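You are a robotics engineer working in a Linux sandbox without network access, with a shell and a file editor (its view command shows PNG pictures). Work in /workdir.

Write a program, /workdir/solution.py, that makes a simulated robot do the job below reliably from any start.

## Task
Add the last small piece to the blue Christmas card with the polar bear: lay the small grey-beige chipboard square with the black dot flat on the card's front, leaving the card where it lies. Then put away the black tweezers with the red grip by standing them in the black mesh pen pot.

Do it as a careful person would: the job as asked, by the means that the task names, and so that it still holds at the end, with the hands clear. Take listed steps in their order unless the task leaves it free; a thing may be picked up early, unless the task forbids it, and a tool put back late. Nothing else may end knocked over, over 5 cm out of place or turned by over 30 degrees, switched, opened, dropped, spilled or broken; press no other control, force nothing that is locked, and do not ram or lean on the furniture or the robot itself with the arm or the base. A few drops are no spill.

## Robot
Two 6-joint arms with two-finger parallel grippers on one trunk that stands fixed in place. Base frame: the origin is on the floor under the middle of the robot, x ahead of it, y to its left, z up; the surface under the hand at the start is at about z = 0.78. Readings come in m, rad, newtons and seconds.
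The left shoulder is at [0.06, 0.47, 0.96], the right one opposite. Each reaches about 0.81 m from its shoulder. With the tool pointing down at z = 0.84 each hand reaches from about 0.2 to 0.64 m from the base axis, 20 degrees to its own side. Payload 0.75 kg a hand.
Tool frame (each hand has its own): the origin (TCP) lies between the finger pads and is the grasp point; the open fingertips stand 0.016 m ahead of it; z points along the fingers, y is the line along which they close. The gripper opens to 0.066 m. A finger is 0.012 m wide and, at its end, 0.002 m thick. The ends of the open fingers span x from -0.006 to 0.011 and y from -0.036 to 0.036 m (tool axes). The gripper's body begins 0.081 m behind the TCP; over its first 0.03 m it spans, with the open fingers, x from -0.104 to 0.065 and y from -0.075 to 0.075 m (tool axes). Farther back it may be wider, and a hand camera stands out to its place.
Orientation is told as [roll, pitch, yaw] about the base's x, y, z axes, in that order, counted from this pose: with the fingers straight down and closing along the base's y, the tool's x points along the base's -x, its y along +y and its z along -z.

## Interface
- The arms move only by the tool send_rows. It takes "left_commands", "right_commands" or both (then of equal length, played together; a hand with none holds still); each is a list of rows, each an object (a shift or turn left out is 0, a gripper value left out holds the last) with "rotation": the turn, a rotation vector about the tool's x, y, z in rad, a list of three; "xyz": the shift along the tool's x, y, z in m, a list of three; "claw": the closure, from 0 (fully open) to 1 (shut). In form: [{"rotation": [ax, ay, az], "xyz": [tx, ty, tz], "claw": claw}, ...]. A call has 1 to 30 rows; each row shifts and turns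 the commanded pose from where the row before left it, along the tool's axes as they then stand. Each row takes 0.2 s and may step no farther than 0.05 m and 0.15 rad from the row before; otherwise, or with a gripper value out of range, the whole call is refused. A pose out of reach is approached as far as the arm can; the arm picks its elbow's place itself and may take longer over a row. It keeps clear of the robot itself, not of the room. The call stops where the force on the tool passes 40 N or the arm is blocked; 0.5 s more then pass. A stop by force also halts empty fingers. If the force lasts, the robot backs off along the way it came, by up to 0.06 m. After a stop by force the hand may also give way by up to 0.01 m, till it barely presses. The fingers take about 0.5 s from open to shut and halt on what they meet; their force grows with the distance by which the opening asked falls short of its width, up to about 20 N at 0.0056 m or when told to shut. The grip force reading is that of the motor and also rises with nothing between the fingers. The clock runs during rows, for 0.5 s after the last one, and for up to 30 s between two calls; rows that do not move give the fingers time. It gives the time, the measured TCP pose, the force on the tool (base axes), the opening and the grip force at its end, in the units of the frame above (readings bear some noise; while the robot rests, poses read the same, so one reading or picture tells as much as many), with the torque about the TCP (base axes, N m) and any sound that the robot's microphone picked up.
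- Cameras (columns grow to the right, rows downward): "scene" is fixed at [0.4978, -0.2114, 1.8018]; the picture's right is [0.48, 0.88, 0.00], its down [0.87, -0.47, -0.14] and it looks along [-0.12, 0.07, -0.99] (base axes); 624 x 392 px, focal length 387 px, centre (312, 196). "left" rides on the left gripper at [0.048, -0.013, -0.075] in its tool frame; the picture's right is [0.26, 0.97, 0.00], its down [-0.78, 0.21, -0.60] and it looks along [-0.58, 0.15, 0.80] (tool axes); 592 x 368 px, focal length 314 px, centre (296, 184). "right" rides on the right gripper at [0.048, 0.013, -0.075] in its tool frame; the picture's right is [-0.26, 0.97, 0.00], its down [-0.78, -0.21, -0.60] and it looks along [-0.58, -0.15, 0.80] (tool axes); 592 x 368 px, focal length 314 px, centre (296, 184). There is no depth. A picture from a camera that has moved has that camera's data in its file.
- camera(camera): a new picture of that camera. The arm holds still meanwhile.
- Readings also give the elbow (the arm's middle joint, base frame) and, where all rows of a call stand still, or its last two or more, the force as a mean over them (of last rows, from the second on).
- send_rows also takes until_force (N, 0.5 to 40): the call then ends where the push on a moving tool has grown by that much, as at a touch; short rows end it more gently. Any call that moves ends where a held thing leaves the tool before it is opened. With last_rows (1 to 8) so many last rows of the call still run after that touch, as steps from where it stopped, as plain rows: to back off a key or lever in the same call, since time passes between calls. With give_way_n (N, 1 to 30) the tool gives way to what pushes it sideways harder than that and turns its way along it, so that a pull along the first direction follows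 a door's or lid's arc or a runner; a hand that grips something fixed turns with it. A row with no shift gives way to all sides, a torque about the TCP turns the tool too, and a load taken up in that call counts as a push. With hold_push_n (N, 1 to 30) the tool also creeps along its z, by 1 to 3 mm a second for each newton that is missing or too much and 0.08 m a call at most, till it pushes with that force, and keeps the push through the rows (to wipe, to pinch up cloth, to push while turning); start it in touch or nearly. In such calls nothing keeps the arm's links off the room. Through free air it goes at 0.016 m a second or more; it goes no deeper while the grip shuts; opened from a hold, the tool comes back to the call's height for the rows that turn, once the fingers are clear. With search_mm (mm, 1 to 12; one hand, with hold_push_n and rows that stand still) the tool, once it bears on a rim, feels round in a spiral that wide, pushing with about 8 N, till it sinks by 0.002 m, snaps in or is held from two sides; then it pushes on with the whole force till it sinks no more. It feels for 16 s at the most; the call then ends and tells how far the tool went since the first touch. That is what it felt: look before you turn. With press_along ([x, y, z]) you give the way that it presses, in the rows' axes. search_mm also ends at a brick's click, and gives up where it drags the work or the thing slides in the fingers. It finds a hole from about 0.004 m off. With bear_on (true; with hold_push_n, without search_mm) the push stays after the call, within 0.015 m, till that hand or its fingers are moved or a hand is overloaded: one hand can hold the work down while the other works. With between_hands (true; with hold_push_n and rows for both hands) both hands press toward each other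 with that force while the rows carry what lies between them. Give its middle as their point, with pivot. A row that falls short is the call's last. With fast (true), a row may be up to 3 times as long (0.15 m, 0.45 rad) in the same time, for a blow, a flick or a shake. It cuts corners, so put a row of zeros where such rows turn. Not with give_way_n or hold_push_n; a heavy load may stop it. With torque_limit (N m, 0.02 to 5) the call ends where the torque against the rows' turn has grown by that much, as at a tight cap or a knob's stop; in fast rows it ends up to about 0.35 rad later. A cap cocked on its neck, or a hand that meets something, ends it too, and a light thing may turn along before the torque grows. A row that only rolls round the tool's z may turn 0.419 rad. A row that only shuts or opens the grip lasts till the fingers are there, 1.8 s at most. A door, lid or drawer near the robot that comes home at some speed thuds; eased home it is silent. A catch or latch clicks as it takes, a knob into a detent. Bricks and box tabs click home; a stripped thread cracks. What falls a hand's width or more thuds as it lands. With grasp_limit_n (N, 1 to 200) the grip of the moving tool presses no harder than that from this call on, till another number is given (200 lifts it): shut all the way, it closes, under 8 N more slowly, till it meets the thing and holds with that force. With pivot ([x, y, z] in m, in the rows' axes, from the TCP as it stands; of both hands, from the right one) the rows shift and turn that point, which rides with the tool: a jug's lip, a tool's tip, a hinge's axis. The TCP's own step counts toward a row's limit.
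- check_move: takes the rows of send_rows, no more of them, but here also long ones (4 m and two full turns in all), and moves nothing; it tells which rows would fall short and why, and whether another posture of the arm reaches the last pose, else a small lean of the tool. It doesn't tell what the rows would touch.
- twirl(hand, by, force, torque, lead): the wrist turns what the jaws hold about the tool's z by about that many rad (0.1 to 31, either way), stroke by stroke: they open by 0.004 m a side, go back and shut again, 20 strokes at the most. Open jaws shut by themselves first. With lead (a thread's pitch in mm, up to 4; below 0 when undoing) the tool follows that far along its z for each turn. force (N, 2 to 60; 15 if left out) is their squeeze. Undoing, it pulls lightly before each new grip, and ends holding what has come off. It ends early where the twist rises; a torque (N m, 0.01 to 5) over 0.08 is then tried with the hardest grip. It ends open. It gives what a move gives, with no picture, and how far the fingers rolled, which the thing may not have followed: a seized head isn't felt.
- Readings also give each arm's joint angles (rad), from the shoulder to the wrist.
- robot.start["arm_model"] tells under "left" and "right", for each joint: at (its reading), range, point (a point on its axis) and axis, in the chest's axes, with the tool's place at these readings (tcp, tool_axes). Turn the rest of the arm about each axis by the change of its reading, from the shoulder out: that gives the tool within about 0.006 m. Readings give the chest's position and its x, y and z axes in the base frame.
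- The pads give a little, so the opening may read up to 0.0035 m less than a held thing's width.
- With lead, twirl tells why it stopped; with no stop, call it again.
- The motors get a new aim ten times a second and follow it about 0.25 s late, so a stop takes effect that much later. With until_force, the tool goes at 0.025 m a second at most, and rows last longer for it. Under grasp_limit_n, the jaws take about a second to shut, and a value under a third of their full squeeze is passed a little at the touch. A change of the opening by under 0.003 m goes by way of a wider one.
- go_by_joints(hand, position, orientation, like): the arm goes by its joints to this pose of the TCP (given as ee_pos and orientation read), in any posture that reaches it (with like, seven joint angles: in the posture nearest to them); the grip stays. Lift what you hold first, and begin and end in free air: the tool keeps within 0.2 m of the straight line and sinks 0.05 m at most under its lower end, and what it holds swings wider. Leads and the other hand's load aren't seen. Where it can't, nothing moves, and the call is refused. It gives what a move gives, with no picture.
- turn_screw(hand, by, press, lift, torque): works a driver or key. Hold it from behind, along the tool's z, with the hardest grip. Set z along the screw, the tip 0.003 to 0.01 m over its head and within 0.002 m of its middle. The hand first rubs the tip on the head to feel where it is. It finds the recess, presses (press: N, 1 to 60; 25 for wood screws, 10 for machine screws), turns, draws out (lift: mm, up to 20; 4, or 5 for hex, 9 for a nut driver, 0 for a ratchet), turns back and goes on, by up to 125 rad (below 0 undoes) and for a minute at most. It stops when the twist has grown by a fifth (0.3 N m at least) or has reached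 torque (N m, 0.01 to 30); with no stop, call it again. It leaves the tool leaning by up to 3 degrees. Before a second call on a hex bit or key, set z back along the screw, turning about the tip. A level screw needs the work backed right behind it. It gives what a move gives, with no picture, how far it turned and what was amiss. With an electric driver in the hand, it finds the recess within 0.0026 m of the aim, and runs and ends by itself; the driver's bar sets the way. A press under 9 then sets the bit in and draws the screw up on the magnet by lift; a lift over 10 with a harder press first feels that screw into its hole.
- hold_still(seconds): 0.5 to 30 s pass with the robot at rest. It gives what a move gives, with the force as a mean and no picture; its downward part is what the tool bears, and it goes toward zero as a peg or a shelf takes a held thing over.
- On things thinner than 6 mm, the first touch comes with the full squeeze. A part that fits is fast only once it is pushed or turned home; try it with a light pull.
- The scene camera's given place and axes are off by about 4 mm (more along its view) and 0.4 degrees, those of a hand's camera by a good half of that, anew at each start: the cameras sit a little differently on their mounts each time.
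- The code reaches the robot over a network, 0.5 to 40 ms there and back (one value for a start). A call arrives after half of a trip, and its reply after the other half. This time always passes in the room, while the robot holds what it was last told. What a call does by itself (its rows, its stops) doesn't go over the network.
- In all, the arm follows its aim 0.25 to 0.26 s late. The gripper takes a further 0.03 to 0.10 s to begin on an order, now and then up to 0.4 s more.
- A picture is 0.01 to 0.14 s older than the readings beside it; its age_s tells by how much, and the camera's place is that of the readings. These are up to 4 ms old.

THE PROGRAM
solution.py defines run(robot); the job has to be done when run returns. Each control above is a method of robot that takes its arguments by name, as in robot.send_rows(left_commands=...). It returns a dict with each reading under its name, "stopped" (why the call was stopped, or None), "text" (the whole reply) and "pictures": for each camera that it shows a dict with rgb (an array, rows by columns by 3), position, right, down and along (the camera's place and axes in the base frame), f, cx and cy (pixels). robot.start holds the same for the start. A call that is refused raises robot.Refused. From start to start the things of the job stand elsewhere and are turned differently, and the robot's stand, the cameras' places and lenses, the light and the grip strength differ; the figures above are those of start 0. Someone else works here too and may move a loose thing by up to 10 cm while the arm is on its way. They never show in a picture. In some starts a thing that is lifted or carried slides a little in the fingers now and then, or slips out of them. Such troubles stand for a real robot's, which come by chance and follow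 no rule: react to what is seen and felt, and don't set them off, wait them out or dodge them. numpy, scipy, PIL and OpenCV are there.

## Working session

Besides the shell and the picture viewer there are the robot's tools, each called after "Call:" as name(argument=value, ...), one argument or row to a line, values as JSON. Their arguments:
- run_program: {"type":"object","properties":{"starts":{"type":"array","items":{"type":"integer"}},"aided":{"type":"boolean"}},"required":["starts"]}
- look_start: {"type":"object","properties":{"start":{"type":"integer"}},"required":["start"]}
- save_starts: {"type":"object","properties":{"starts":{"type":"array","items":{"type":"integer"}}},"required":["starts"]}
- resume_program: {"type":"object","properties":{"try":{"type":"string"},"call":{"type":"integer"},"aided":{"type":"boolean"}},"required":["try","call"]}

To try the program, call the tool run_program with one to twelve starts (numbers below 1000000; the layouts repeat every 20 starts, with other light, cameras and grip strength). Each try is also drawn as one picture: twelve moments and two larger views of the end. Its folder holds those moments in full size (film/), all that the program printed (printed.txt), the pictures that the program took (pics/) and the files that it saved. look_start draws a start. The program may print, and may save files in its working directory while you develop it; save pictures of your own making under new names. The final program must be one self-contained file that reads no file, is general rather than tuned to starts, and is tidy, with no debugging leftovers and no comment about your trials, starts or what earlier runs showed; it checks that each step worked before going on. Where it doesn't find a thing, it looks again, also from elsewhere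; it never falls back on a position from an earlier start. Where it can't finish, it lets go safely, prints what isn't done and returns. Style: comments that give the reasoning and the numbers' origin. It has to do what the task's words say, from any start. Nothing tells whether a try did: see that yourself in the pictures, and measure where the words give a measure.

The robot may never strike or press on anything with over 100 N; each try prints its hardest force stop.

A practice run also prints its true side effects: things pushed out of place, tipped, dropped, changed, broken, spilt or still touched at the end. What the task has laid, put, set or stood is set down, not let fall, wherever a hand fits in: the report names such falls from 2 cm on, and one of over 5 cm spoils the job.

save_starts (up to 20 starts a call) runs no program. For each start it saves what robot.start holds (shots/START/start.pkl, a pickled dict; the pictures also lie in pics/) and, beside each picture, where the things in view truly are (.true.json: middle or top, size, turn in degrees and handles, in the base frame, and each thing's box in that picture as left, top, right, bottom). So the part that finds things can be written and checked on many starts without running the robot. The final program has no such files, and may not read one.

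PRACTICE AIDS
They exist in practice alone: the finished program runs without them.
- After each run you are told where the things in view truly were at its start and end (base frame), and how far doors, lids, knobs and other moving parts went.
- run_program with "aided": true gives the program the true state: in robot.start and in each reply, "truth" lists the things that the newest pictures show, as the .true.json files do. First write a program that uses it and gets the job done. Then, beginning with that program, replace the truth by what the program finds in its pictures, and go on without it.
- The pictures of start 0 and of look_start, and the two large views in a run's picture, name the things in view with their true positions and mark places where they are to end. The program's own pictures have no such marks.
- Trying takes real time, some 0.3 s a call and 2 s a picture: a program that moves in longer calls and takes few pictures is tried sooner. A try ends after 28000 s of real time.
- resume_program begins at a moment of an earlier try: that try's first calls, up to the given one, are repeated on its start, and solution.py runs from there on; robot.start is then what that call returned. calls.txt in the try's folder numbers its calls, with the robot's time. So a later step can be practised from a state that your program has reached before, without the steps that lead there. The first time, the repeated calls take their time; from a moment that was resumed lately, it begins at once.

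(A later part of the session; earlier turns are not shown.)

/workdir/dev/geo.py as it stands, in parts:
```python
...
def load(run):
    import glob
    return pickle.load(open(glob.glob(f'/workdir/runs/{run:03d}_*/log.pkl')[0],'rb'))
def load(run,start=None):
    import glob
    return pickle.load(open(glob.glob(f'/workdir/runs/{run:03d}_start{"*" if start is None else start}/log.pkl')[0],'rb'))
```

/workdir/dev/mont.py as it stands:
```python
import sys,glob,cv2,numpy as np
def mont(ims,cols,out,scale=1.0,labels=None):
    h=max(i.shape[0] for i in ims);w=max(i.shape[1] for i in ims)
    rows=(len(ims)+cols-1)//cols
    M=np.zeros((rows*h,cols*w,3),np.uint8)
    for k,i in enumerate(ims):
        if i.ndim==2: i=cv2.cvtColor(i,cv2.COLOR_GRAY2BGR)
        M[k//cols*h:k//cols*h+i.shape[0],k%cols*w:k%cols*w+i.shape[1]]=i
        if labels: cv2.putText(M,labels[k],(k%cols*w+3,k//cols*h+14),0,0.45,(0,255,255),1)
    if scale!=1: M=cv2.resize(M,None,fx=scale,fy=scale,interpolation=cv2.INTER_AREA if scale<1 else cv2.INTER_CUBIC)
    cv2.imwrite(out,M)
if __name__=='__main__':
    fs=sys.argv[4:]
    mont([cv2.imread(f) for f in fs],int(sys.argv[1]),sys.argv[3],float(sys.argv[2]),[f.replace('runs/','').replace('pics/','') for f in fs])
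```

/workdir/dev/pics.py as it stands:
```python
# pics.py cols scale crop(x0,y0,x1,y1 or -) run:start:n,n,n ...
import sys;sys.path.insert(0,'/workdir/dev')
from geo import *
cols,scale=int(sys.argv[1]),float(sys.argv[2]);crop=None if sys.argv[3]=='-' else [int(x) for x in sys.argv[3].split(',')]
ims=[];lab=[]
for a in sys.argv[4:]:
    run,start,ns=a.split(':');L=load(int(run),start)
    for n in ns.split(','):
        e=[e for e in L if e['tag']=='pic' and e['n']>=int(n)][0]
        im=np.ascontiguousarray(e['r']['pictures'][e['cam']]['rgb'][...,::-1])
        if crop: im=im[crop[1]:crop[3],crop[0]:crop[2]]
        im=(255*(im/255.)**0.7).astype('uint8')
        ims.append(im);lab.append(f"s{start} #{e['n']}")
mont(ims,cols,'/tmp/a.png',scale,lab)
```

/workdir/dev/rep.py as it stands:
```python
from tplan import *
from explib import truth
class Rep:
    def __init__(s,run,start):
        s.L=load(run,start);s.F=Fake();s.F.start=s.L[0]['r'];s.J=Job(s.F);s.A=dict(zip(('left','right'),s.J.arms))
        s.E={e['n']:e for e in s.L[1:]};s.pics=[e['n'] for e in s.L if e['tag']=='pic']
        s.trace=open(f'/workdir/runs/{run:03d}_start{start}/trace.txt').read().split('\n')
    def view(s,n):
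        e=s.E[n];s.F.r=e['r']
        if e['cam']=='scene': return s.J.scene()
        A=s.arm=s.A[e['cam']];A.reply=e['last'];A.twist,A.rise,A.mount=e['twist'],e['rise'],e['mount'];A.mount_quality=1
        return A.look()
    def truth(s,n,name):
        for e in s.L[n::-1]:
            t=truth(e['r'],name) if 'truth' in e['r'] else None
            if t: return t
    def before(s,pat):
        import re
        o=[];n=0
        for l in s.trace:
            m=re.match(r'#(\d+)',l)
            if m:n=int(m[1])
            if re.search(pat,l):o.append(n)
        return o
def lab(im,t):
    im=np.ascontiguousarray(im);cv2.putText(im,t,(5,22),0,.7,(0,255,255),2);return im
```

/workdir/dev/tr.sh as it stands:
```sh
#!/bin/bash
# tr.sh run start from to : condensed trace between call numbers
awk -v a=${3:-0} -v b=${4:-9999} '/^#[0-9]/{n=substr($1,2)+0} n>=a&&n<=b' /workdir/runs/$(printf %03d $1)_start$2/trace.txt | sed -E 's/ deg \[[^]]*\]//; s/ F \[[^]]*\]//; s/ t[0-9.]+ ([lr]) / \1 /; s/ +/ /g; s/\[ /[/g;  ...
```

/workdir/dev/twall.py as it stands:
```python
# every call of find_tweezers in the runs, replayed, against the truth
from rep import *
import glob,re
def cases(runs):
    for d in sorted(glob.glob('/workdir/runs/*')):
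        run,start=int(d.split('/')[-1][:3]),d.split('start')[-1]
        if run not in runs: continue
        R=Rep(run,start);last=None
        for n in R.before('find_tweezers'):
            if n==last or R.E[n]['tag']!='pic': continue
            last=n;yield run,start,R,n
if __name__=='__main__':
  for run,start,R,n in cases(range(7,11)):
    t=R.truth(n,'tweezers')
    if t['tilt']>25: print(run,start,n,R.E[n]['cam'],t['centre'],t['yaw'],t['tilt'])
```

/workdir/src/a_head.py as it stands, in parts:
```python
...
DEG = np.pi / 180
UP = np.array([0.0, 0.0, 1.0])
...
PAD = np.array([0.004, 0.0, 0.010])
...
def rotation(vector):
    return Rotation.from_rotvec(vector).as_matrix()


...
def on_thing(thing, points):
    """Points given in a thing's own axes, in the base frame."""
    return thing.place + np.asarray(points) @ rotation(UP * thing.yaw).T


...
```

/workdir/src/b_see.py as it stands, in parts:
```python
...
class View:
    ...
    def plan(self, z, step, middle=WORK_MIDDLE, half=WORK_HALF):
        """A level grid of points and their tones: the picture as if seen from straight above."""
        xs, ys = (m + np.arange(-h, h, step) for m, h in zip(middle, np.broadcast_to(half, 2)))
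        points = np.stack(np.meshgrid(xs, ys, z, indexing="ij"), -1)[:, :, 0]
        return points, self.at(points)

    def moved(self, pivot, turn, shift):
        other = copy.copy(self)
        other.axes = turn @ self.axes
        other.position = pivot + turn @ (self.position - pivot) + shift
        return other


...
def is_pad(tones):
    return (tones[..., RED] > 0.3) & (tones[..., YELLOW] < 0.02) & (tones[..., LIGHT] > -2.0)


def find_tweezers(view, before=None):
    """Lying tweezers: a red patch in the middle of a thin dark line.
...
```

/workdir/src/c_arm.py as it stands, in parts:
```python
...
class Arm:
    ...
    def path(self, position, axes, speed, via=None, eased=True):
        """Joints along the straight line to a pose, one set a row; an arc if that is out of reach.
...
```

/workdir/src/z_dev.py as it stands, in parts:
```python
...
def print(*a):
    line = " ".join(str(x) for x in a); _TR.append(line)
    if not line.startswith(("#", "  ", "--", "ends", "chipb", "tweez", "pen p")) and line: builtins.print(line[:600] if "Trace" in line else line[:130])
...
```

Call:
run_program(
  starts=[0,1,3,5,8,16],
  aided=true,
)

```text
start 0: the program ran to its end; ended at 212 s after 142 calls; force stops 0; side effects: none; picture: runs/011_start0/film.png
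truly, at the start (base frame, m): chipboard square middle [0.379, -0.01, 0.781], turned 29.0 degrees; tweezers middle [0.688, -0.189, 0.791], turned -99.0 degrees; pen pot middle [0.4, -0.276, 0.829], turned -44.0 degrees; card front middle [0.374, -0.136, 0.782], turned to -0.0 degrees (shut 0.0, open 172.0); ribbon bow middle [0.371, -0.167, 0.786], turned to -0.0 degrees (shut -4.0, open 60.0); ribbon bow middle [0.379, -0.196, 0.783], turned to -4.5 degrees (shut -9.0, open 60.0); wax pick middle [0.587, 0.013, 0.79], turned 99.0 degrees
truly, at the end (base frame, m): chipboard square middle [0.36, -0.122, 0.785], turned 87.0 degrees; tweezers middle [0.398, -0.285, 0.831], turned -32.0 degrees; pen pot middle [0.4, -0.276, 0.829], turned -44.0 degrees; tweezer grip middle [0.403, -0.282, 0.837], turned to -0.0 degrees (shut 0.0, open 4.0); card offcut middle [0.525, 0.594, 0.784], turned -95.0 degrees; card offcut middle [0.525, 0.618, 0.784], turned -91.0 degrees; scrap tray middle [0.525, 0.63, 0.792], turned -90.0 degrees; card offcut middle [0.525, 0.642, 0.784], turned -87.0 degrees; card offcut middle [0.525, 0.666, 0.784], turned -83.0 degrees
truly, parts that move: card front turns from 0 (shut) to 172 (open) degrees: -0 at the start, -0 to -0 on the way, -0 at the end; ribbon bow turns from -4 (shut) to 60 (open) degrees: -0 at the start, -0 to -0 on the way, -0 at the end; ribbon bow turns from -9 (shut) to 60 (open) degrees: -4.5 at the start, -4.5 to -4.5 on the way, -4.5 at the end; tweezer grip turns from 0 (shut) to 4 (open) degrees: -0 at the start, -0 to 1.7 on the way, -0 at the end; sequin box lid turns from 0 (shut) to 150 (open) degrees: -0 at the start, -0 to -0 on the way, -0 at the end; ribbon bow turns from -4 (shut) to 60 (open) degrees: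 0 at the start, 0 to 0.1 on the way, 0.1 at the end; ribbon bow turns from -9 (shut) to 60 (open) degrees: -4 at the start, -4.2 to -4 on the way, -4.2 at the end; ribbon bow turns from -4 (shut) to 60 (open) degrees: 0.2 at the start, 0.2 to 0.3 on the way, 0.3 at the end
Setback: stopped in row 19 (right hand): the held thing left the tool; the commanded pose is now the measured one
Setback: stopped in row 9 (right hand): the held thing left the tool; the commanded pose is now the measured one

start 1: the program ran to its end; ended at 323 s after 195 calls; force stops 0; side effects: pick/cap was pushed out of place; picture: runs/011_start1/film.png
truly, at the start (base frame, m): chipboard square middle [0.404, 0.144, 0.781], turned -39.0 degrees; tweezers middle [0.688, -0.189, 0.791], turned -99.0 degrees; pen pot middle [0.355, -0.306, 0.829], turned 70.0 degrees; card front middle [0.394, 0.001, 0.782], turned to -0.0 degrees (shut 0.0, open 172.0); ribbon bow middle [0.41, -0.025, 0.786], turned to -0.0 degrees (shut -4.0, open 60.0); ribbon bow middle [0.436, -0.042, 0.783], turned to -4.5 degrees (shut -9.0, open 60.0); wax pick middle [0.587, 0.013, 0.79], turned 99.0 degrees; pointed paper snowflake middle [0.608, -0.33, 0.786], turned -82.0 degrees; pick cap middle [0.641, -0.229, 0.791], turned 69.0 degrees; feathery paper snowflake middle [0.637, -0.182, 0.786], turned -72.0 degrees; pointed paper snowflake middle [0.661, -0.228, 0.786], turned -70.0 degrees
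truly, at the end (base frame, m): chipboard square middle [0.379, -0.001, 0.785], turned -53.0 degrees; christmas card middle [0.398, 0.002, 0.78], turned 125.0 degrees; tweezers middle [0.348, -0.312, 0.831], turned -64.0 degrees; pen pot middle [0.356, -0.305, 0.829], turned 70.0 degrees; tweezer grip middle [0.354, -0.312, 0.838], turned to -0.0 degrees (shut 0.0, open 4.0)
truly, parts that move: card front turns from 0 (shut) to 172 (open) degrees: -0 at the start, -0 to -0 on the way, -0 at the end; ribbon bow turns from -4 (shut) to 60 (open) degrees: -0 at the start, -0 to -0 on the way, -0 at the end; ribbon bow turns from -9 (shut) to 60 (open) degrees: -4.5 at the start, -4.5 to -4.5 on the way, -4.5 at the end; tweezer grip turns from 0 (shut) to 4 (open) degrees: -0 at the start, -0 to -0 on the way, -0 at the end; sequin box lid turns from 0 (shut) to 150 (open) degrees: -0 at the start, -0 to -0 on the way, -0 at the end; ribbon bow turns from -4 (shut) to 60 (open) degrees: 0 at the start, 0 to 0 on the way, 0 at the end; ribbon bow turns from -9 (shut) to 60 (open) degrees: -4.5 at the start, -4.5 to -4.5 on the way, -4.5 at the end; ribbon bow turns from -9 (shut) to 60 (open) degrees: -4.2 at the start, -4.2 to -4 on the way, -4 at the end
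Setback: stopped in row 12 (left hand): the held thing left the tool; the commanded pose is now the measured one
Setback: the hand does not see the tweezers at the same place as before
Setback: the hand does not see the tweezers at the same place as before
Setback: the hand does not see the tweezers at the same place as before
Setback: stopped in row 9 (right hand): the held thing left the tool; the commanded pose is now the measured one
Setback: the hand does not see the tweezers at the same place as before

start 3: the program ran to its end; ended at 183 s after 118 calls; force stops 0; side effects: none; picture: runs/011_start3/film.png
truly, at the start (base frame, m): chipboard square middle [0.383, 0.049, 0.781], turned -1.0 degrees; tweezers middle [0.688, -0.189, 0.791], turned -99.0 degrees; pen pot middle [0.321, -0.287, 0.829], turned -111.0 degrees; card front middle [0.388, -0.069, 0.782], turned to -0.0 degrees (shut 0.0, open 172.0); ribbon bow middle [0.419, -0.066, 0.786], turned to -0.0 degrees (shut -4.0, open 60.0); ribbon bow middle [0.446, -0.051, 0.783], turned to -4.5 degrees (shut -9.0, open 60.0); wax pick middle [0.587, 0.013, 0.79], turned 99.0 degrees
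truly, at the end (base frame, m): chipboard square middle [0.38, -0.076, 0.785], turned 9.0 degrees; christmas card middle [0.391, -0.061, 0.78], turned -172.0 degrees; tweezers middle [0.323, -0.294, 0.831], turned -23.0 degrees; pen pot middle [0.322, -0.285, 0.829], turned -110.0 degrees; tweezer grip middle [0.324, -0.291, 0.839], turned to -0.0 degrees (shut 0.0, open 4.0); card offcut middle [0.525, 0.594, 0.784], turned -95.0 degrees; card offcut middle [0.525, 0.618, 0.784], turned -91.0 degrees; scrap tray middle [0.525, 0.63, 0.792], turned -90.0 degrees; card offcut middle [0.525, 0.642, 0.784], turned -87.0 degrees; card offcut middle [0.525, 0.666, 0.784], turned -83.0 degrees
truly, parts that move: card front turns from 0 (shut) to 172 (open) degrees: -0 at the start, -0 to -0 on the way, -0 at the end; ribbon bow turns from -4 (shut) to 60 (open) degrees: -0 at the start, -0 to -0 on the way, -0 at the end; ribbon bow turns from -9 (shut) to 60 (open) degrees: -4.5 at the start, -4.5 to -4.5 on the way, -4.5 at the end; tweezer grip turns from 0 (shut) to 4 (open) degrees: -0 at the start, -0 to 1.9 on the way, -0 at the end; sequin box lid turns from 0 (shut) to 150 (open) degrees: -0 at the start, -0 to -0 on the way, -0 at the end; ribbon bow turns from -4 (shut) to 60 (open) degrees: 0 at the start, 0 to 0.1 on the way, 0.1 at the end; ribbon bow turns from -9 (shut) to 60 (open) degrees: -4.4 at the start, -4.5 to -4.1 on the way, -4.1 at the end; ribbon bow turns from -4 (shut) to 60 (open) degrees: 0.2 at the start, 0.2 to 0.2 on the way, 0.2 at the end
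Setback: the square does not lie at its place on the card

start 5: the program ran to its end; ended at 130 s after 74 calls; force stops 0; side effects: none; picture: runs/011_start5/film.png
truly, at the start (base frame, m): chipboard square middle [0.388, 0.221, 0.781], turned 165.0 degrees; tweezers middle [0.688, -0.189, 0.791], turned -99.0 degrees; pen pot middle [0.441, -0.239, 0.829], turned -70.0 degrees; ribbon bow middle [0.347, -0.086, 0.783], turned to -4.5 degrees (shut -9.0, open 60.0); ribbon bow middle [0.372, -0.069, 0.786], turned to -0.0 degrees (shut -4.0, open 60.0); card front middle [0.402, -0.063, 0.782], turned to -0.0 degrees (shut 0.0, open 172.0); wax pick middle [0.587, 0.013, 0.79], turned 99.0 degrees; feathery paper snowflake middle [0.637, -0.182, 0.786], turned -72.0 degrees; pick cap middle [0.641, -0.229, 0.791], turned 69.0 degrees; pointed paper snowflake middle [0.608, -0.33, 0.786], turned -82.0 degrees
truly, at the end (base frame, m): chipboard square middle [0.413, -0.055, 0.785], turned 101.0 degrees; tweezers middle [0.434, -0.244, 0.83], turned -31.0 degrees; pen pot middle [0.434, -0.239, 0.829], turned -66.0 degrees; filming light switch middle [0.45, 0.531, 1.257], slid to -0.0 (shut 0.0, open 0.01); tweezer grip middle [0.44, -0.242, 0.837], turned to -0.0 degrees (shut 0.0, open 4.0)
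truly, parts that move: ribbon bow turns from -9 (shut) to 60 (open) degrees: -4.5 at the start, -4.5 to -3.8 on the way, -4.5 at the end; ribbon bow turns from -4 (shut) to 60 (open) degrees: -0 at the start, -3.5 to -0 on the way, -3.5 at the end; card front turns from 0 (shut) to 172 (open) degrees: -0 at the start, -0 to -0 on the way, -0 at the end; filming light switch slides from 0 (shut) to 10 (open) mm: -0 at the start, -0 to -0 on the way, -0 at the end; tweezer grip turns from 0 (shut) to 4 (open) degrees: -0 at the start, -0 to 2.4 on the way, -0 at the end; sequin box lid turns from 0 (shut) to 150 (open) degrees: -0 at the start, -0 to -0 on the way, -0 at the end; ribbon bow turns from -4 (shut) to 60 (open) degrees: -3.4 at the start, -3.5 to -3 on the way, -3.5 at the end

start 8: the program ran to its end; ended at 146 s after 82 calls; force stops 0; side effects: none; picture: runs/011_start8/film.png
truly, at the start (base frame, m): chipboard square middle [0.402, 0.107, 0.781], turned 41.0 degrees; tweezers middle [0.688, -0.189, 0.791], turned -99.0 degrees; pen pot middle [0.449, -0.304, 0.829], turned -33.0 degrees; ribbon bow middle [0.432, -0.081, 0.783], turned to -4.5 degrees (shut -9.0, open 60.0); ribbon bow middle [0.422, -0.11, 0.786], turned to -0.0 degrees (shut -4.0, open 60.0); card front middle [0.401, -0.133, 0.782], turned to -0.0 degrees (shut 0.0, open 172.0); pointed paper snowflake middle [0.608, -0.33, 0.786], turned -82.0 degrees; wax pick middle [0.587, 0.013, 0.79], turned 99.0 degrees; pick cap middle [0.641, -0.229, 0.791], turned 69.0 degrees; gift tag middle [0.639, -0.505, 0.78], turned -94.0 degrees; pointed paper snowflake middle [0.661, -0.228, 0.786], turned -70.0 degrees; feathery paper snowflake middle [0.637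, -0.182, 0.786], turned -72.0 degrees
truly, at the end (base frame, m): chipboard square middle [0.402, -0.149, 0.785], turned 50.0 degrees; tweezers middle [0.441, -0.313, 0.831], turned -41.0 degrees; pen pot middle [0.446, -0.303, 0.829], turned -33.0 degrees; tweezer grip middle [0.446, -0.311, 0.838], turned to -0.0 degrees (shut 0.0, open 4.0); card offcut middle [0.525, 0.594, 0.784], turned -95.0 degrees; card offcut middle [0.525, 0.618, 0.784], turned -91.0 degrees; scrap tray middle [0.525, 0.63, 0.792], turned -90.0 degrees; card offcut middle [0.525, 0.642, 0.784], turned -87.0 degrees
truly, parts that move: ribbon bow turns from -9 (shut) to 60 (open) degrees: -4.5 at the start, -4.5 to -4.3 on the way, -4.3 at the end; ribbon bow turns from -4 (shut) to 60 (open) degrees: -0 at the start, -0 to 0.1 on the way, 0 at the end; card front turns from 0 (shut) to 172 (open) degrees: -0 at the start, -0 to -0 on the way, -0 at the end; tweezer grip turns from 0 (shut) to 4 (open) degrees: -0 at the start, -0 to 2.4 on the way, -0 at the end; sequin box lid turns from 0 (shut) to 150 (open) degrees: -0 at the start, -0 to -0 on the way, -0 at the end; ribbon bow turns from -9 (shut) to 60 (open) degrees: -4.3 at the start, -4.5 to -4.3 on the way, -4.5 at the end

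start 16: the program ran to its end; ended at 121 s after 73 calls; force stops 0; side effects: pick/cap was pushed out of place; picture: runs/011_start16/film.png
truly, at the start (base frame, m): chipboard square middle [0.395, 0.216, 0.781], turned 119.0 degrees; tweezers middle [0.688, -0.139, 0.791], turned -99.0 degrees; pen pot middle [0.413, -0.351, 0.829], turned 176.0 degrees; ribbon bow middle [0.428, 0.013, 0.786], turned to -0.0 degrees (shut -4.0, open 60.0); card front middle [0.403, 0.032, 0.782], turned to -0.0 degrees (shut 0.0, open 172.0); ribbon bow middle [0.457, 0.005, 0.783], turned to -4.5 degrees (shut -9.0, open 60.0); pointed paper snowflake middle [0.608, -0.28, 0.786], turned -82.0 degrees; feathery paper snowflake middle [0.637, -0.132, 0.786], turned -72.0 degrees; pick cap middle [0.641, -0.18, 0.791], turned 69.0 degrees; wax pick middle [0.587, 0.063, 0.79], turned 99.0 degrees; pointed paper snowflake middle [0.661, -0.178, 0.786], turned -70.0 degrees
truly, at the end (base frame, m): chipboard square middle [0.386, 0.027, 0.785], turned -128.0 degrees; tweezers middle [0.411, -0.353, 0.83], turned -95.0 degrees; pen pot middle [0.412, -0.35, 0.829], turned 177.0 degrees; tweezer grip middle [0.415, -0.356, 0.837], turned to -0.0 degrees (shut 0.0, open 4.0); card offcut middle [0.525, 0.668, 0.784], turned -91.0 degrees
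truly, parts that move: ribbon bow turns from -4 (shut) to 60 (open) degrees: -0 at the start, -0 to -0 on the way, -0 at the end; card front turns from 0 (shut) to 172 (open) degrees: -0 at the start, -0 to -0 on the way, -0 at the end; ribbon bow turns from -9 (shut) to 60 (open) degrees: -4.5 at the start, -4.5 to -3.9 on the way, -3.9 at the end; tweezer grip turns from 0 (shut) to 4 (open) degrees: -0 at the start, -0 to -0 on the way, -0 at the end; sequin box lid turns from 0 (shut) to 150 (open) degrees: -0 at the start, -0 to -0 on the way, -0 at the end; ribbon bow turns from -4 (shut) to 60 (open) degrees: -3.3 at the start, -3.6 to -0.2 on the way, -3.6 at the end; ribbon bow turns from -4 (shut) to 60 (open) degrees: -3.3 at the start, -3.3 to -3.3 on the way, -3.3 at the end; ribbon bow turns from -9 (shut) to 60 (open) degrees: -4 at the start, -4.4 to -4 on the way, -4.4 at the end
```

```bash
cd /workdir && cat > dev/moved.py <<'EOF'
# moved.py run start [name...]: when things moved
import sys;sys.path.insert(0,'/workdir/dev')
from geo import *
L=load(int(sys.argv[1]),sys.argv[2]);names=sys.argv[3:];last={};seen={}
for e in L:
    for t in e['r'].get('truth',[]):
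        if t['name'] in names:
            c=np.array(t['centre'])
            if t['name'] not in last or np.abs(c-last[t['name']]).max()>.0015: print(seen.get(t['name']),'->',e.get('n',0),t['name'],t['centre'],t.get('yaw'),t.get('tilt'),t['size'] if t['name'] not in last else '');last[t['name']]=c
            seen[t['name']]=e.get('n',0)
EOF
python3 dev/moved.py 11 16 "pick cap" "glue bottle"; python3 dev/moved.py 11 1 "pick cap" "glue bottle" tweezers; for s in 0 3 5 8; do python3 dev/moved.py 11 $s "pick cap"; done;  dev/tr.sh 11 16 38 75
```

```text
None -> 0 pick cap [0.641, -0.18, 0.791] 69.0 90 [0.01, 0.01, 0.038]
None -> 20 glue bottle [0.73, -0.169, 0.811] 0.0 90 [0.051, 0.051, 0.125]
41 -> 42 glue bottle [0.734, -0.171, 0.811] -9.0 90 
45 -> 46 glue bottle [0.736, -0.171, 0.811] -10.0 90 
55 -> 56 pick cap [0.527, -0.146, 0.791] 5.0 90 
None -> 0 tweezers [0.688, -0.189, 0.791] -99.0 2 [0.12, 0.017, 0.009]
None -> 0 pick cap [0.641, -0.229, 0.791] 69.0 90 [0.01, 0.01, 0.038]
None -> 18 glue bottle [0.73, -0.219, 0.811] 0.0 90 [0.051, 0.051, 0.125]
117 -> 118 glue bottle [0.734, -0.221, 0.812] -13.0 90 
129 -> 130 tweezers [0.69, -0.19, 0.791] -103.0 7 
132 -> 133 tweezers [0.69, -0.189, 0.808] -103.0 7 
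133 -> 134 tweezers [0.665, -0.207, 0.791] -109.0 1 
133 -> 134 pick cap [0.626, -0.218, 0.791] 17.0 90 
153 -> 154 pick cap [0.625, -0.22, 0.791] 19.0 90 
177 -> 178 tweezers [0.665, -0.209, 0.791] -115.0 8 
180 -> 181 tweezers [0.663, -0.209, 0.806] -114.0 8 
181 -> 182 tweezers [0.358, -0.279, 0.97] -74.0 68 
183 -> 184 tweezers [0.357, -0.316, 0.89] -75.0 68 
185 -> 186 tweezers [0.351, -0.32, 0.855] -76.0 69 
187 -> 188 tweezers [0.348, -0.312, 0.831] -64.0 79 
None -> 5 pick cap [0.641, -0.23, 0.791] 69.0 90 [0.01, 0.01, 0.038]
84 -> 85 pick cap [0.636, -0.228, 0.791] 83.0 90 
None -> 6 pick cap [0.641, -0.229, 0.791] 69.0 90 [0.01, 0.01, 0.038]
None -> 0 pick cap [0.641, -0.229, 0.791] 69.0 90 [0.01, 0.01, 0.038]
None -> 0 pick cap [0.641, -0.229, 0.791] 69.0 90 [0.01, 0.01, 0.038]
#38(1) r look w66.1/0.1 
 find_tweezers [689.1 -143.6 786. ] y76.0
#39(1) r mv [.647 -.203 .845] err [-0.9 -0.6 -0.9] w66.1/0.0 
#40(1) r look w66.1/0.0 
 find_tweezers [689.1 -143.5 786. ] y76.0
#40(0) r level twist [0.5 0.8 -0.5] rise 2.4 w66.1/0.0 
 find_tweezers [692.3 -139.2 786. ] y76.0
#41(1) r open w33.9/0.0 
#42(1) r mv [.688 -.141 .818] err [-0.5 1.7 0.4] w33.9/0.1 
#43(1) r look w33.9/0.1 
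 find_tweezers [693.6 -140.5 786. ] y76.0
#44(1) r mv [.689 -.143 .818] err [0.6 0.9 1.2] w33.9/0.1 
#45(1) r look w33.9/0.1 
 find_tweezers [693. -140.7 786. ] y76.0
#47(2) r touch_down to [.689 -.143 .806] err [1.5 0.6 3.1] w33.9/0.1 
#48(1) r look w33.9/0.1 
 find_tweezers [691.3 -143. 786. ] y82.0
#50(2) r mv [.687 -.145 .818] err [-0.5 0.6 0.6] w33.9/0.0 
#51(1) r look w33.9/0.0 
 find_tweezers [689.4 -143.7 786. ] y76.0
#54(3) r touch_down to [.685 -.146 .806] err [2.2 0.3 -1. ] w33.9/0.1 
#55(1) r look w33.9/0.1 
 find_tweezers [692.3 -140.5 786. ] y74.0
#56(1) r open w14.3/14.6 tweezers[0.69, -.146, .791] y-134.0 t3
#57(1) r open w14.3/14.6 
#57(2) r grip w14.3/14.6 
-- gripped
#58(1) r look w14.3/14.6 
#59(1) r mv [.687 -.146 .825] err [0.3 0.4 -1.1] w14.3/14.5 tweezers[0.69, -.146, .808] y-134.0 t3
#60(1) r mv [.415 -.303 .977] err [0.3 -1.8 0.3] w14.3/14.6 tweezers[.416, -0.32, .971] y-107.0 t70
#61(1) r look w14.3/14.6 
 find_pot [412. -352. 780.] y0.0
#62(1) r mv [.413 -.355 .899] err [0.4 -0.3 -0.1] w14.3/14.8 tweezers[.414, -.371, .893] y-106.0 t70
#63(1) r look w14.3/14.8 
 find_pot [412. -352. 780.] y0.0
#64(1) r mv [.413 -.355 .864] err [-1.4 -0. 0.2] w14.3/14.5 tweezers[.412, -.371, .858] y-106.0 t70
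-- low
#65(1) r look w14.3/14.5 
#66(1) r open w21.3/0.2 tweezers[.411, -.353, 0.83] y-95.0 t77 pen pot[.412, -0.35, .829] y177.0 t0
-- released
#67(1) r look w21.3/0.2 
#68(1) r mv [.413 -.355 .977] err [-0.6 -0.1 0.6] w21.3/0.0 
#69(1) r open w65.5/0.2 
#70(1) r mv [.413 -.305 .977] err [0.6 -1. -0.8] w65.5/0.2 
#71(1) r look w65.5/0.2 
 find_pot [412. -350. 780.] y0.0
 shows_in_pot True
#72(1) r mv [.249 -0.52 1.1001] err [-0.4 -1.1 0.7] w65.5/0.0 
# end 
```

```bash
cd /workdir && ls runs/011_start16/film; python3 dev/pics.py 3 0.9 - 11:16:38,40,55,58 11:5:50,56
```

```text
00_0s.png
01_10s.png
02_21s.png
03_33s.png
04_45s.png
05_60s.png
06_68s.png
07_80s.png
08_92s.png
09_105s.png
10_117s.png
11_121s.png
```

View /tmp/a.png

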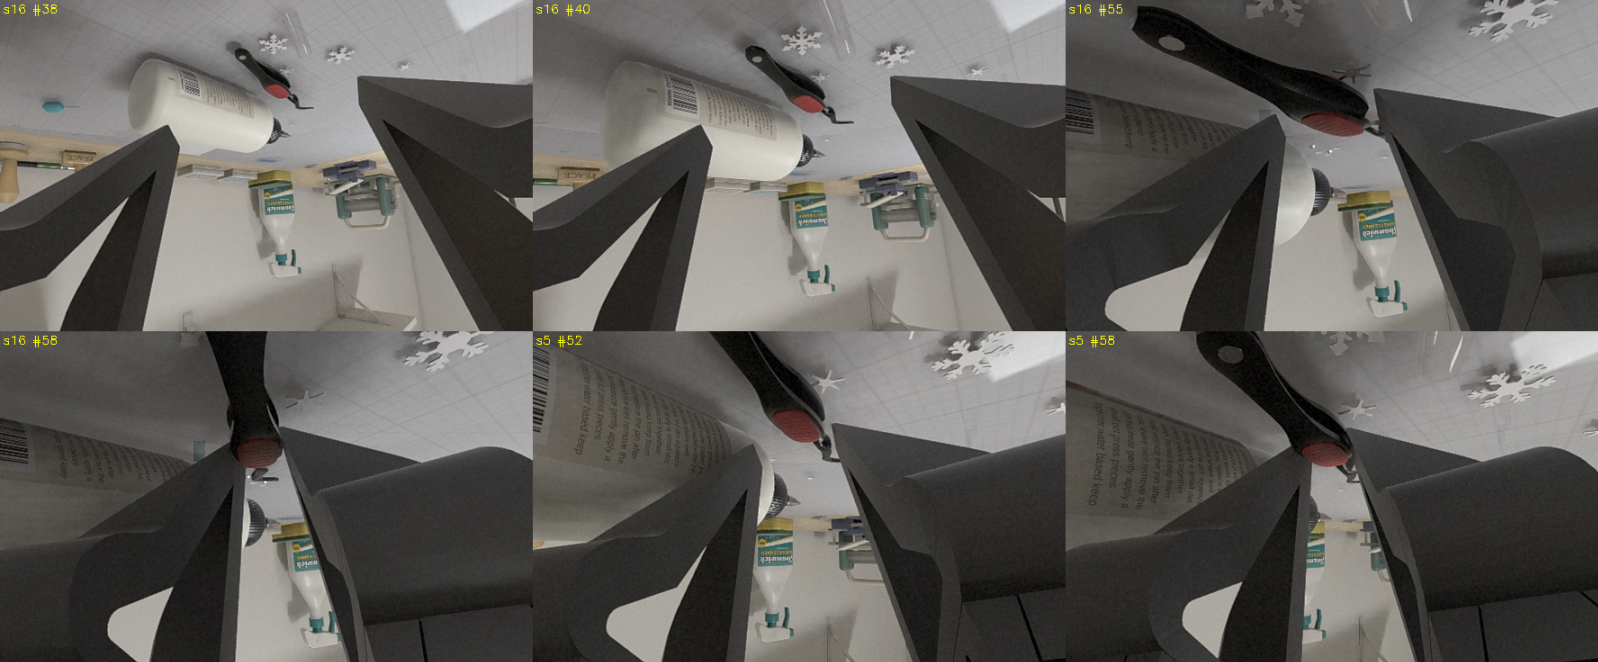

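View /workdir/runs/011_start16/film.png

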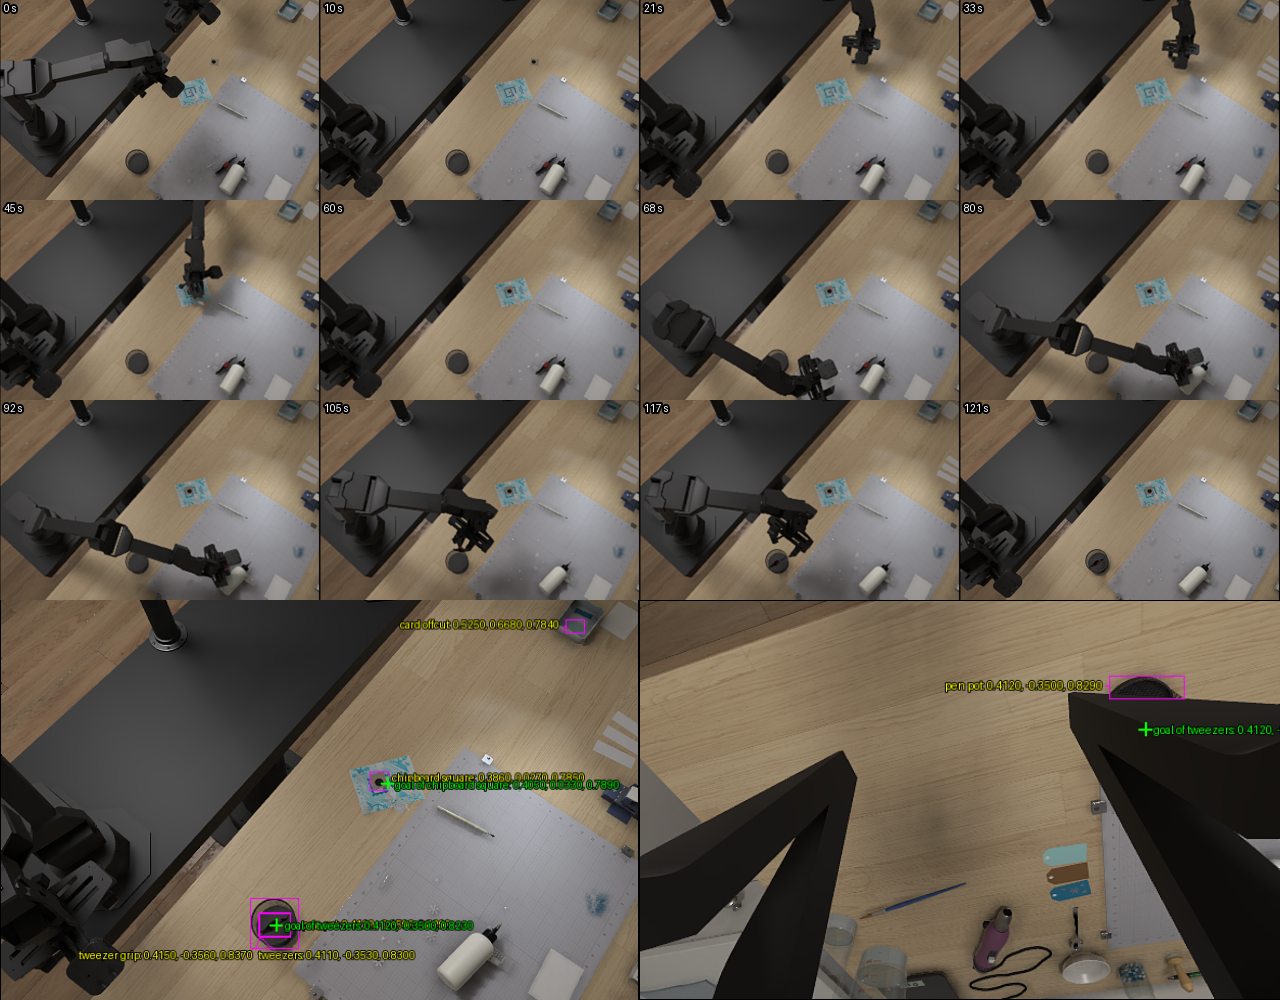

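```bash
cd /workdir && dev/tr.sh 11 1 70 180 | grep -B7 "^Setback: the hand" | grep -v "mv \|open" | cut -c1-100; echo; dev/tr.sh 11 3 18 42; echo; dev/tr.sh 11 0 | grep -B3 "^Setback"; dev/tr.sh 11 1 | grep -B3 "^Setback: stop"
```

```text
#72(1) r look w28.1/0.0 
 find_tweezers [694.1 -178.3 786. ] y78.0
Setback: the hand does not see the tweezers at the same place as before
--
 find_tweezers [679.7 -209.2 786. ] y80.0
#81(0) r level twist [3.9 4.5 -0.8] rise 5.0 w66.1/0.1 
 find_tweezers [684.8 -190.5 786. ] y76.0
#87(1) r look w28.1/0.1 
 find_tweezers [692.3 -180.3 786. ] y76.0
Setback: the hand does not see the tweezers at the same place as before
--
 find_tweezers [679.6 -208.8 786. ] y80.0
#96(0) r level twist [4.1 3.9 0.4] rise 4.7 w66.1/0.1 
 find_tweezers [684.1 -188.1 786. ] y78.0
#102(1) r look w28.1/0.0 
 find_tweezers [693.1 -179.1 786. ] y76.0
Setback: the hand does not see the tweezers at the same place as before
--
 find_tweezers [653.3 -225.5 786. ] y70.0
#150(0) r level twist [4.2 3.5 0.6] rise 4.2 w66.1/0.1 
 find_tweezers [658.7 -208.8 786. ] y68.0
#153(1) r look w27.7/0.1 
 find_tweezers [668.8 -201.1 786. ] y68.0
Setback: the hand does not see the tweezers at the same place as before

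#18(1) l open w32.2/8.8 
#18(2) l grip w32.2/8.8 
#19(1) l mv [.378 .048 .822] err [-0.8 -0.1 0.5] w32.2/8.8 chipboar[.381, .047, .805] y-1.0 t1
#20(1) l mv [.382 -.080 .822] err [0.8 -0.2 2. ] w32.2/8.9 chipboar[.384, -.082, .807] y21.0 t2
#21(1) l look w32.2/8.9 
 find_card [382. -52. 780.] y102.0
#22(1) l mv [.374 -.067 .822] err [-1.5 -3.2 1.3] w32.2/8.2 chipboar[.374, -.072, .807] y12.0 t1
#23(1) l look w32.2/8.2 
 find_card [380. -38. 780.] y102.0
#24(1) l mv [.372 -.053 .811] err [-1.4 -0.4 0.4] w32.2/9.1 chipboar[.373, -.055, .794] y12.0 t1
#27(3) l touch_down to [.372 -.053 .804] err [0.5 -0.8 -2.8] w32.4/8.4 chipboar[.375, -.055, .785] y12.0 t3 card fro[0.39, -0.07, .782]
#28(1) l mv [.372 -.053 .802] err [-0.1 -0.1 -0.8] w32.4/8.7 
#29(1) l open w41.3/0.0 
#30(1) l mv [.372 -.054 .817] err [-0.1 -0.9 -0. ] w41.3/0.0 
#31(1) l open w66.0/0.0 
#32(1) l mv [.356 .018 .878] err [0.4 -0.5 1.9] w66.0/0.0 
#33(1) l look w66.0/0.0 
 find_square [372.5 -50.8 786. ] y12.6
 find_card [386. -62. 780.] y96.0
Setback: the square does not lie at its place on the card
#34(1) l mv [.351 .044 0.93 ] err [1. -0.3 0.4] w66.0/0.1 
#35(1) l mv [.250 .519 1.1 ] err [-1. 0.9 -3.3] w66.0/0.0 
 find_square [378.9 -53.6 780. ] y11.8
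 find_card [394. -66. 780.] y96.0
 find_pot [326. -282. 780.] y0.0
#37(1) r mv [.353 -.058 0.93 ] err [-0.6 -0.1 -3.1] w66.0/0.1 
#38(1) r mv [.353 -.058 .896 ] err [0.2 0.4 -1.1] w66.0/0.0 
#39(1) r look w66.0/0.0 
 find_square [373.3 -52.6 786. ] y9.2
#40(1) r mv [.377 -.051 .857 ] err [-0.8 0.9 0.2] w66.0/0.0 
#41(1) r look w66.0/0.0 
 find_square [373.4 -52. 786. ] y9.0
#41(0) r level twist [-0.7 0.1 1. ] rise -0.2 w66.0/0.0 
 find_square [373.2 -52.8 786. ] y10.1
#42(1) r open w50.1/0.0 

#18(2) r grip w35.3/9.1 
#19(1) r mv [.378 -.005 .820] err [-0.5 -0.3 -3.4] w35.3/9.0 chipboar[.378, -0.01, 0.8] y29.0 t0
#20(1) r mv [.367 -.127 .820] err [2. 28.1 -1. ] w17.3/0.1 ! chipboar[.369, -.099, .784] y72.0 t7
Setback: stopped in row 19 (right hand): the held thing left the tool; the commanded pose is now the measured one
--
#83(1) r look w14.4/14.5 
#84(1) r mv [.691 -.195 .824] err [0.5 -1.3 -3. ] w14.4/14.7 tweezers[.691, -.192, .806] y-105.0 t7
#85(1) r mv [.394 -.235 .972] err [211.4 19.1 -29.5] w0.0/0.0 ! tweezers[.649, -.187, .791] y-90.0 t1
Setback: stopped in row 9 (right hand): the held thing left the tool; the commanded pose is now the measured one
#16(2) l grip w35.3/9.4 
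#17(1) l mv [.403 .141 .820] err [-0.3 -1. 0.2] w35.3/8.8 chipboar[.403, .142, .804] y-39.0 t1
#18(1) l mv [.381 .004 .820] err [-1.4 3.7 -5.1] w20.9/0.1 ! chipboar[.385, .016, .785] y-54.0 t0
Setback: stopped in row 12 (left hand): the held thing left the tool; the commanded pose is now the measured one
--
#132(1) r look w14.8/14.5 
#133(1) r mv [.684 -.191 .825] err [0.6 0.3 -1.1] w14.8/14.2 tweezers[0.69, -.189, .808] y-103.0 t7
#134(1) r mv [.361 -.261 .973 ] err [276.8 52.7 -115.6] w0.0/19.0 ! tweezers[.665, -.207, .791] y-109.0 t1
Setback: stopped in row 9 (right hand): the held thing left the tool; the commanded pose is now the measured one
```

```bash
cd /workdir/dev && cat > tri.py <<'EOF'
from twall import *
for d in sorted(glob.glob('/workdir/runs/*')):
    run,start=int(d.split('/')[-1][:3]),d.split('start')[-1]
    if run not in eval(sys.argv[1]): continue
    R=Rep(run,start);out=[]
    for n in R.before(' level '):
        if n not in R.before('find_tweezers'): continue
        nx=[p for p in R.pics if p>n][0]
        if R.E[nx]['cam']=='scene':continue
        td=[k for k in R.before('touch_down') if k>n]
        sc=[p for p in R.pics if p>n and R.E[p]['cam']=='scene'][0]
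        b=R.view(nx)
        # the near view, with the correction found afterwards
        R.E[n]['twist'],R.E[n]['rise']=R.E[nx]['twist'],R.E[nx]['rise'];a=R.view(n)
        ta=find_tweezers(a)
        if ta is None: continue
        tb=find_tweezers(b,ta)
        if tb is None: continue
        A=np.zeros((3,3));B=np.zeros(3);rs=[]
        for v,t in ((a,ta),(b,tb)):
            r=on_thing(t,PAD)-v.position;r/=np.linalg.norm(r);M=np.eye(3)-np.outer(r,r);A+=M;B+=M@v.position;rs.append(r)
        X=np.linalg.solve(A,B);Q=rotation(UP*ta.yaw)
        o='%d/%s #%d dep %d %d triz %5.1f hov-near %s'%(run,start,n,-np.arcsin(rs[0][2])/DEG,-np.arcsin(rs[1][2])/DEG,(X[2]-.796)*1e3,((tb.place-ta.place)@Q*1e3).round()[:2])
        if td and td[0]<sc:
            k=[p for p in R.pics if p>td[0]][0];c=R.view(k);tc=find_tweezers(c,tb)
            gr=[g for g in R.before(' grip ') if g>n][0];k2=[p for p in R.pics if p<gr][-1];te=find_tweezers(R.view(k2),tb)
            if tc and te:o+=' touch %5.1f %5.1f'%((R.E[nx]['rise']-R.E[k]['rise'])*1e3,(R.E[nx]['rise']-R.E[k2]['rise'])*1e3)+' near %s hover %s tri %s'%tuple(((p-on_thing(te,PAD))@Q*1e3).round()[:2] for p in (on_thing(ta,PAD),on_thing(tb,PAD),X))
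        out.append(o)
    print('\n'.join(out[:4] if run==10 else out))
EOF
python3 tri.py "(10,11)"
```

```text
10/1 #8 dep 20 20 triz  10.2 hov-near [13. -6.]
10/1 #20 dep 22 23 triz   4.5 hov-near [ 9. -4.] touch   3.6   3.7 near [-5.  4.] hover [4. 0.] tri [-10.   5.]
10/1 #61 dep 25 24 triz  -0.6 hov-near [10. -5.] touch   5.0   4.4 near [-2.  1.] hover [ 8. -4.] tri [ 4. -2.]
10/1 #104 dep 26 26 triz   9.2 hov-near [ 5. -3.] touch   2.5   2.3 near [-3.  3.] hover [ 2. -1.] tri [-19.   6.]
10/3 #9 dep 25 25 triz   3.9 hov-near [ 1. -2.] touch   0.8  -0.2 near [-3.  3.] hover [-3.  2.] tri [-10.   7.]
10/3 #55 dep 27 29 triz  -4.5 hov-near [1. 1.] touch  -0.9  -0.9 near [-4.  1.] hover [-2.  1.] tri [5. 0.]
10/3 #96 dep 27 28 triz  -4.7 hov-near [-1.  1.] touch  -1.9  -2.1 near [-4.  1.] hover [-5.  2.] tri [ 3. -1.]
10/3 #142 dep 20 21 triz   1.5 hov-near [ 3. -1.] touch   0.0   0.0 near [-5.  2.] hover [-2.  1.] tri [-7.  3.]Traceback (most recent call last):
  File "/workdir/dev/tri.py", line 27, in <module>
    if tc and te:o+=' touch %5.1f %5.1f'%((R.E[nx]['rise']-R.E[k]['rise'])*1e3,(R.E[nx]['rise']-R.E[k2]['rise'])*1e3)+' near %s hover %s tri %s'%tuple(((p-on_thing(te,PAD))@Q*1e3).round()[:2] for p in (on_thing(ta,PAD),on_thing(tb,PAD),X))
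                                                           ~~~~~~^^^^^^^^
KeyError: 'rise'
```

```bash
cd /workdir/dev && cat > tri.py <<'EOF'
from twall import *
def width(v,t):
    P,T=v.plan(.796,.00025,on_thing(t,PAD),.04);m=is_pad(T);r=(P[m]-on_thing(t,PAD))@rotation(UP*t.yaw)
    return np.r_[4*r[:,0].std(),4*r[:,1].std()]*1e3
for d in sorted(glob.glob('/workdir/runs/*')):
    run,start=int(d.split('/')[-1][:3]),d.split('start')[-1]
    if run not in eval(sys.argv[1]): continue
    R=Rep(run,start);out=[]
    for n in R.before(' level '):
        if n not in R.before('find_tweezers'): continue
        nx=[p for p in R.pics if p>n][0]
        if R.E[nx]['cam']=='scene':continue
        td=[k for k in R.before('touch_down') if k>n];gr=[g for g in R.before(' grip ') if g>n]
        sc=[p for p in R.pics if p>n and R.E[p]['cam']=='scene'][0]
        if not gr or gr[0]>sc: continue
        b=R.view(nx)
        R.E[n]['twist'],R.E[n]['rise']=R.E[nx]['twist'],R.E[nx]['rise'];a=R.view(n)
        ta=find_tweezers(a);tb=ta and find_tweezers(b,ta)
        k2=[p for p in R.pics if p<gr[0]][-1];e=R.view(k2);te=tb and find_tweezers(e,tb)
        if not te: continue
        T=R.truth(k2,'tweezers');Q=rotation(UP*ta.yaw);c=np.array(T['centre'])
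        out.append('%d/%s p%d camz %d touch %4.1f'%(run,start,ypr(e.hand[1])[1],(e.position[2]-.786)*1e3,(R.E[nx]['rise']-R.E[k2]['rise'])*1e3)+' near %3d%3d hover %3d%3d down %3d%3d'%tuple(np.ravel([((on_thing(t,PAD)-c)@Q*1e3).round()[:2] for t in (ta,tb,te)]))+' size '+' '.join('%.0f/%.1f'%tuple(width(v,t)) for v,t in ((a,ta),(b,tb),(e,te))))
    print('\n'.join(out[:5] if run==10 else out))
EOF
python3 tri.py "(10,11)"
```

```text
10/1 p43 camz 44 touch  3.7 near   2  5 hover  11  1 down   7  1 size 32/14.5 36/15.3 33/14.6
10/1 p42 camz 44 touch  4.4 near   2  1 hover  12 -4 down   4  0 size 32/15.7 35/15.9 33/14.4
10/1 p39 camz 49 touch  2.3 near   3  4 hover   8  0 down   6  1 size 33/14.6 34/14.9 33/14.8
10/1 p39 camz 49 touch  4.7 near   5  1 hover  13 -1 down   4  2 size 33/15.3 35/16.0 31/14.6
10/1 p45 camz 40 touch  2.9 near   3  4 hover  13 -2 down   8  0 size 34/14.7 37/16.3 35/15.6
10/3 p42 camz 41 touch -0.2 near  -1 -2 hover  -1 -4 down   2 -5 size 31/14.4 30/13.4 31/12.9
10/3 p38 camz 47 touch -0.9 near  -2  0 hover  -1  0 down   2 -1 size 32/13.7 31/13.2 31/14.1
10/3 p38 camz 47 touch -2.1 near   0 -2 hover  -2 -1 down   4 -3 size 33/14.0 30/13.7 32/14.6
10/3 p45 camz 36 touch  0.0 near   2 -3 hover   4 -4 down   7 -5 size 32/14.3 30/14.2 32/14.2
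10/3 p45 camz 36 touch -1.1 near  -4 -1 hover  -2 -1 down   2 -4 size 31/13.9 29/13.5 32/15.0
10/4 p38 camz 48 touch  0.4 near   9  3 hover   6  1 down   9  1 size 31/15.1 30/14.7 30/14.9
10/4 p45 camz 37 touch -0.1 near  14  2 hover   7  2 down  14  1 size 32/15.9 30/14.6 31/15.8
10/4 p42 camz 42 touch -0.1 near  12  3 hover   6  2 down  13  1 size 32/15.4 30/14.7 31/15.3
10/4 p42 camz 42 touch -0.5 near  10  0 hover   6 -1 down  11 -3 size 32/17.0 30/15.1 32/15.6
10/5 p46 camz 37 touch  1.0 near  -1 -8 hover   0 -8 down   3 -9 size 30/14.4 29/13.5 29/13.8
10/5 p46 camz 37 touch  1.5 near   2 -9 hover  -1 -9 down   2-10 size 31/15.4 29/14.5 29/15.0
10/5 p42 camz 41 touch  0.0 near  -2 -6 hover  -3 -6 down   0 -7 size 31/14.4 29/13.7 29/14.0
10/5 p42 camz 42 touch  1.1 near  -2 -9 hover  -2 -9 down  -2 -9 size 31/16.2 30/14.6 29/14.3
10/5 p38 camz 47 touch  1.8 near   1-11 hover   2-10 down   1-10 size 32/15.1 31/14.1 31/13.9
11/0 p42 camz 42 touch  2.0 near   2 -6 hover   4 -9 down   1 -7 size 33/15.3 33/15.3 33/14.8
11/0 p42 camz 43 touch  2.0 near   2 -3 hover   1 -6 down   1 -8 size 34/14.8 33/15.1 33/14.6
11/1 p42 camz 44 touch  5.2 near   4  3 hover  13 -3 down   3  2 size 33/14.8 36/16.3 33/14.2
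11/1 p42 camz 44 touch  3.1 near   0  1 hover   9  0 down   4  2 size 33/14.9 34/15.3 33/14.8
11/16 p42 camz 42 touch  2.1 near   5 -4 hover   4 -6 down   4 -5 size 32/15.5 31/15.0 31/14.2
11/3 p42 camz 42 touch -1.8 near  -4  2 hover  -2  2 down   5 -4 size 31/13.5 30/13.2 31/14.1
11/5 p42 camz 42 touch -1.1 near  -2 -6 hover  -5 -4 down   2 -9 size 32/14.2 29/13.2 31/13.9
11/8 p42 camz 42 touch -1.7 near   0  0 hover  -1  0 down   5 -3 size 32/13.9 29/13.5 32/14.0
```

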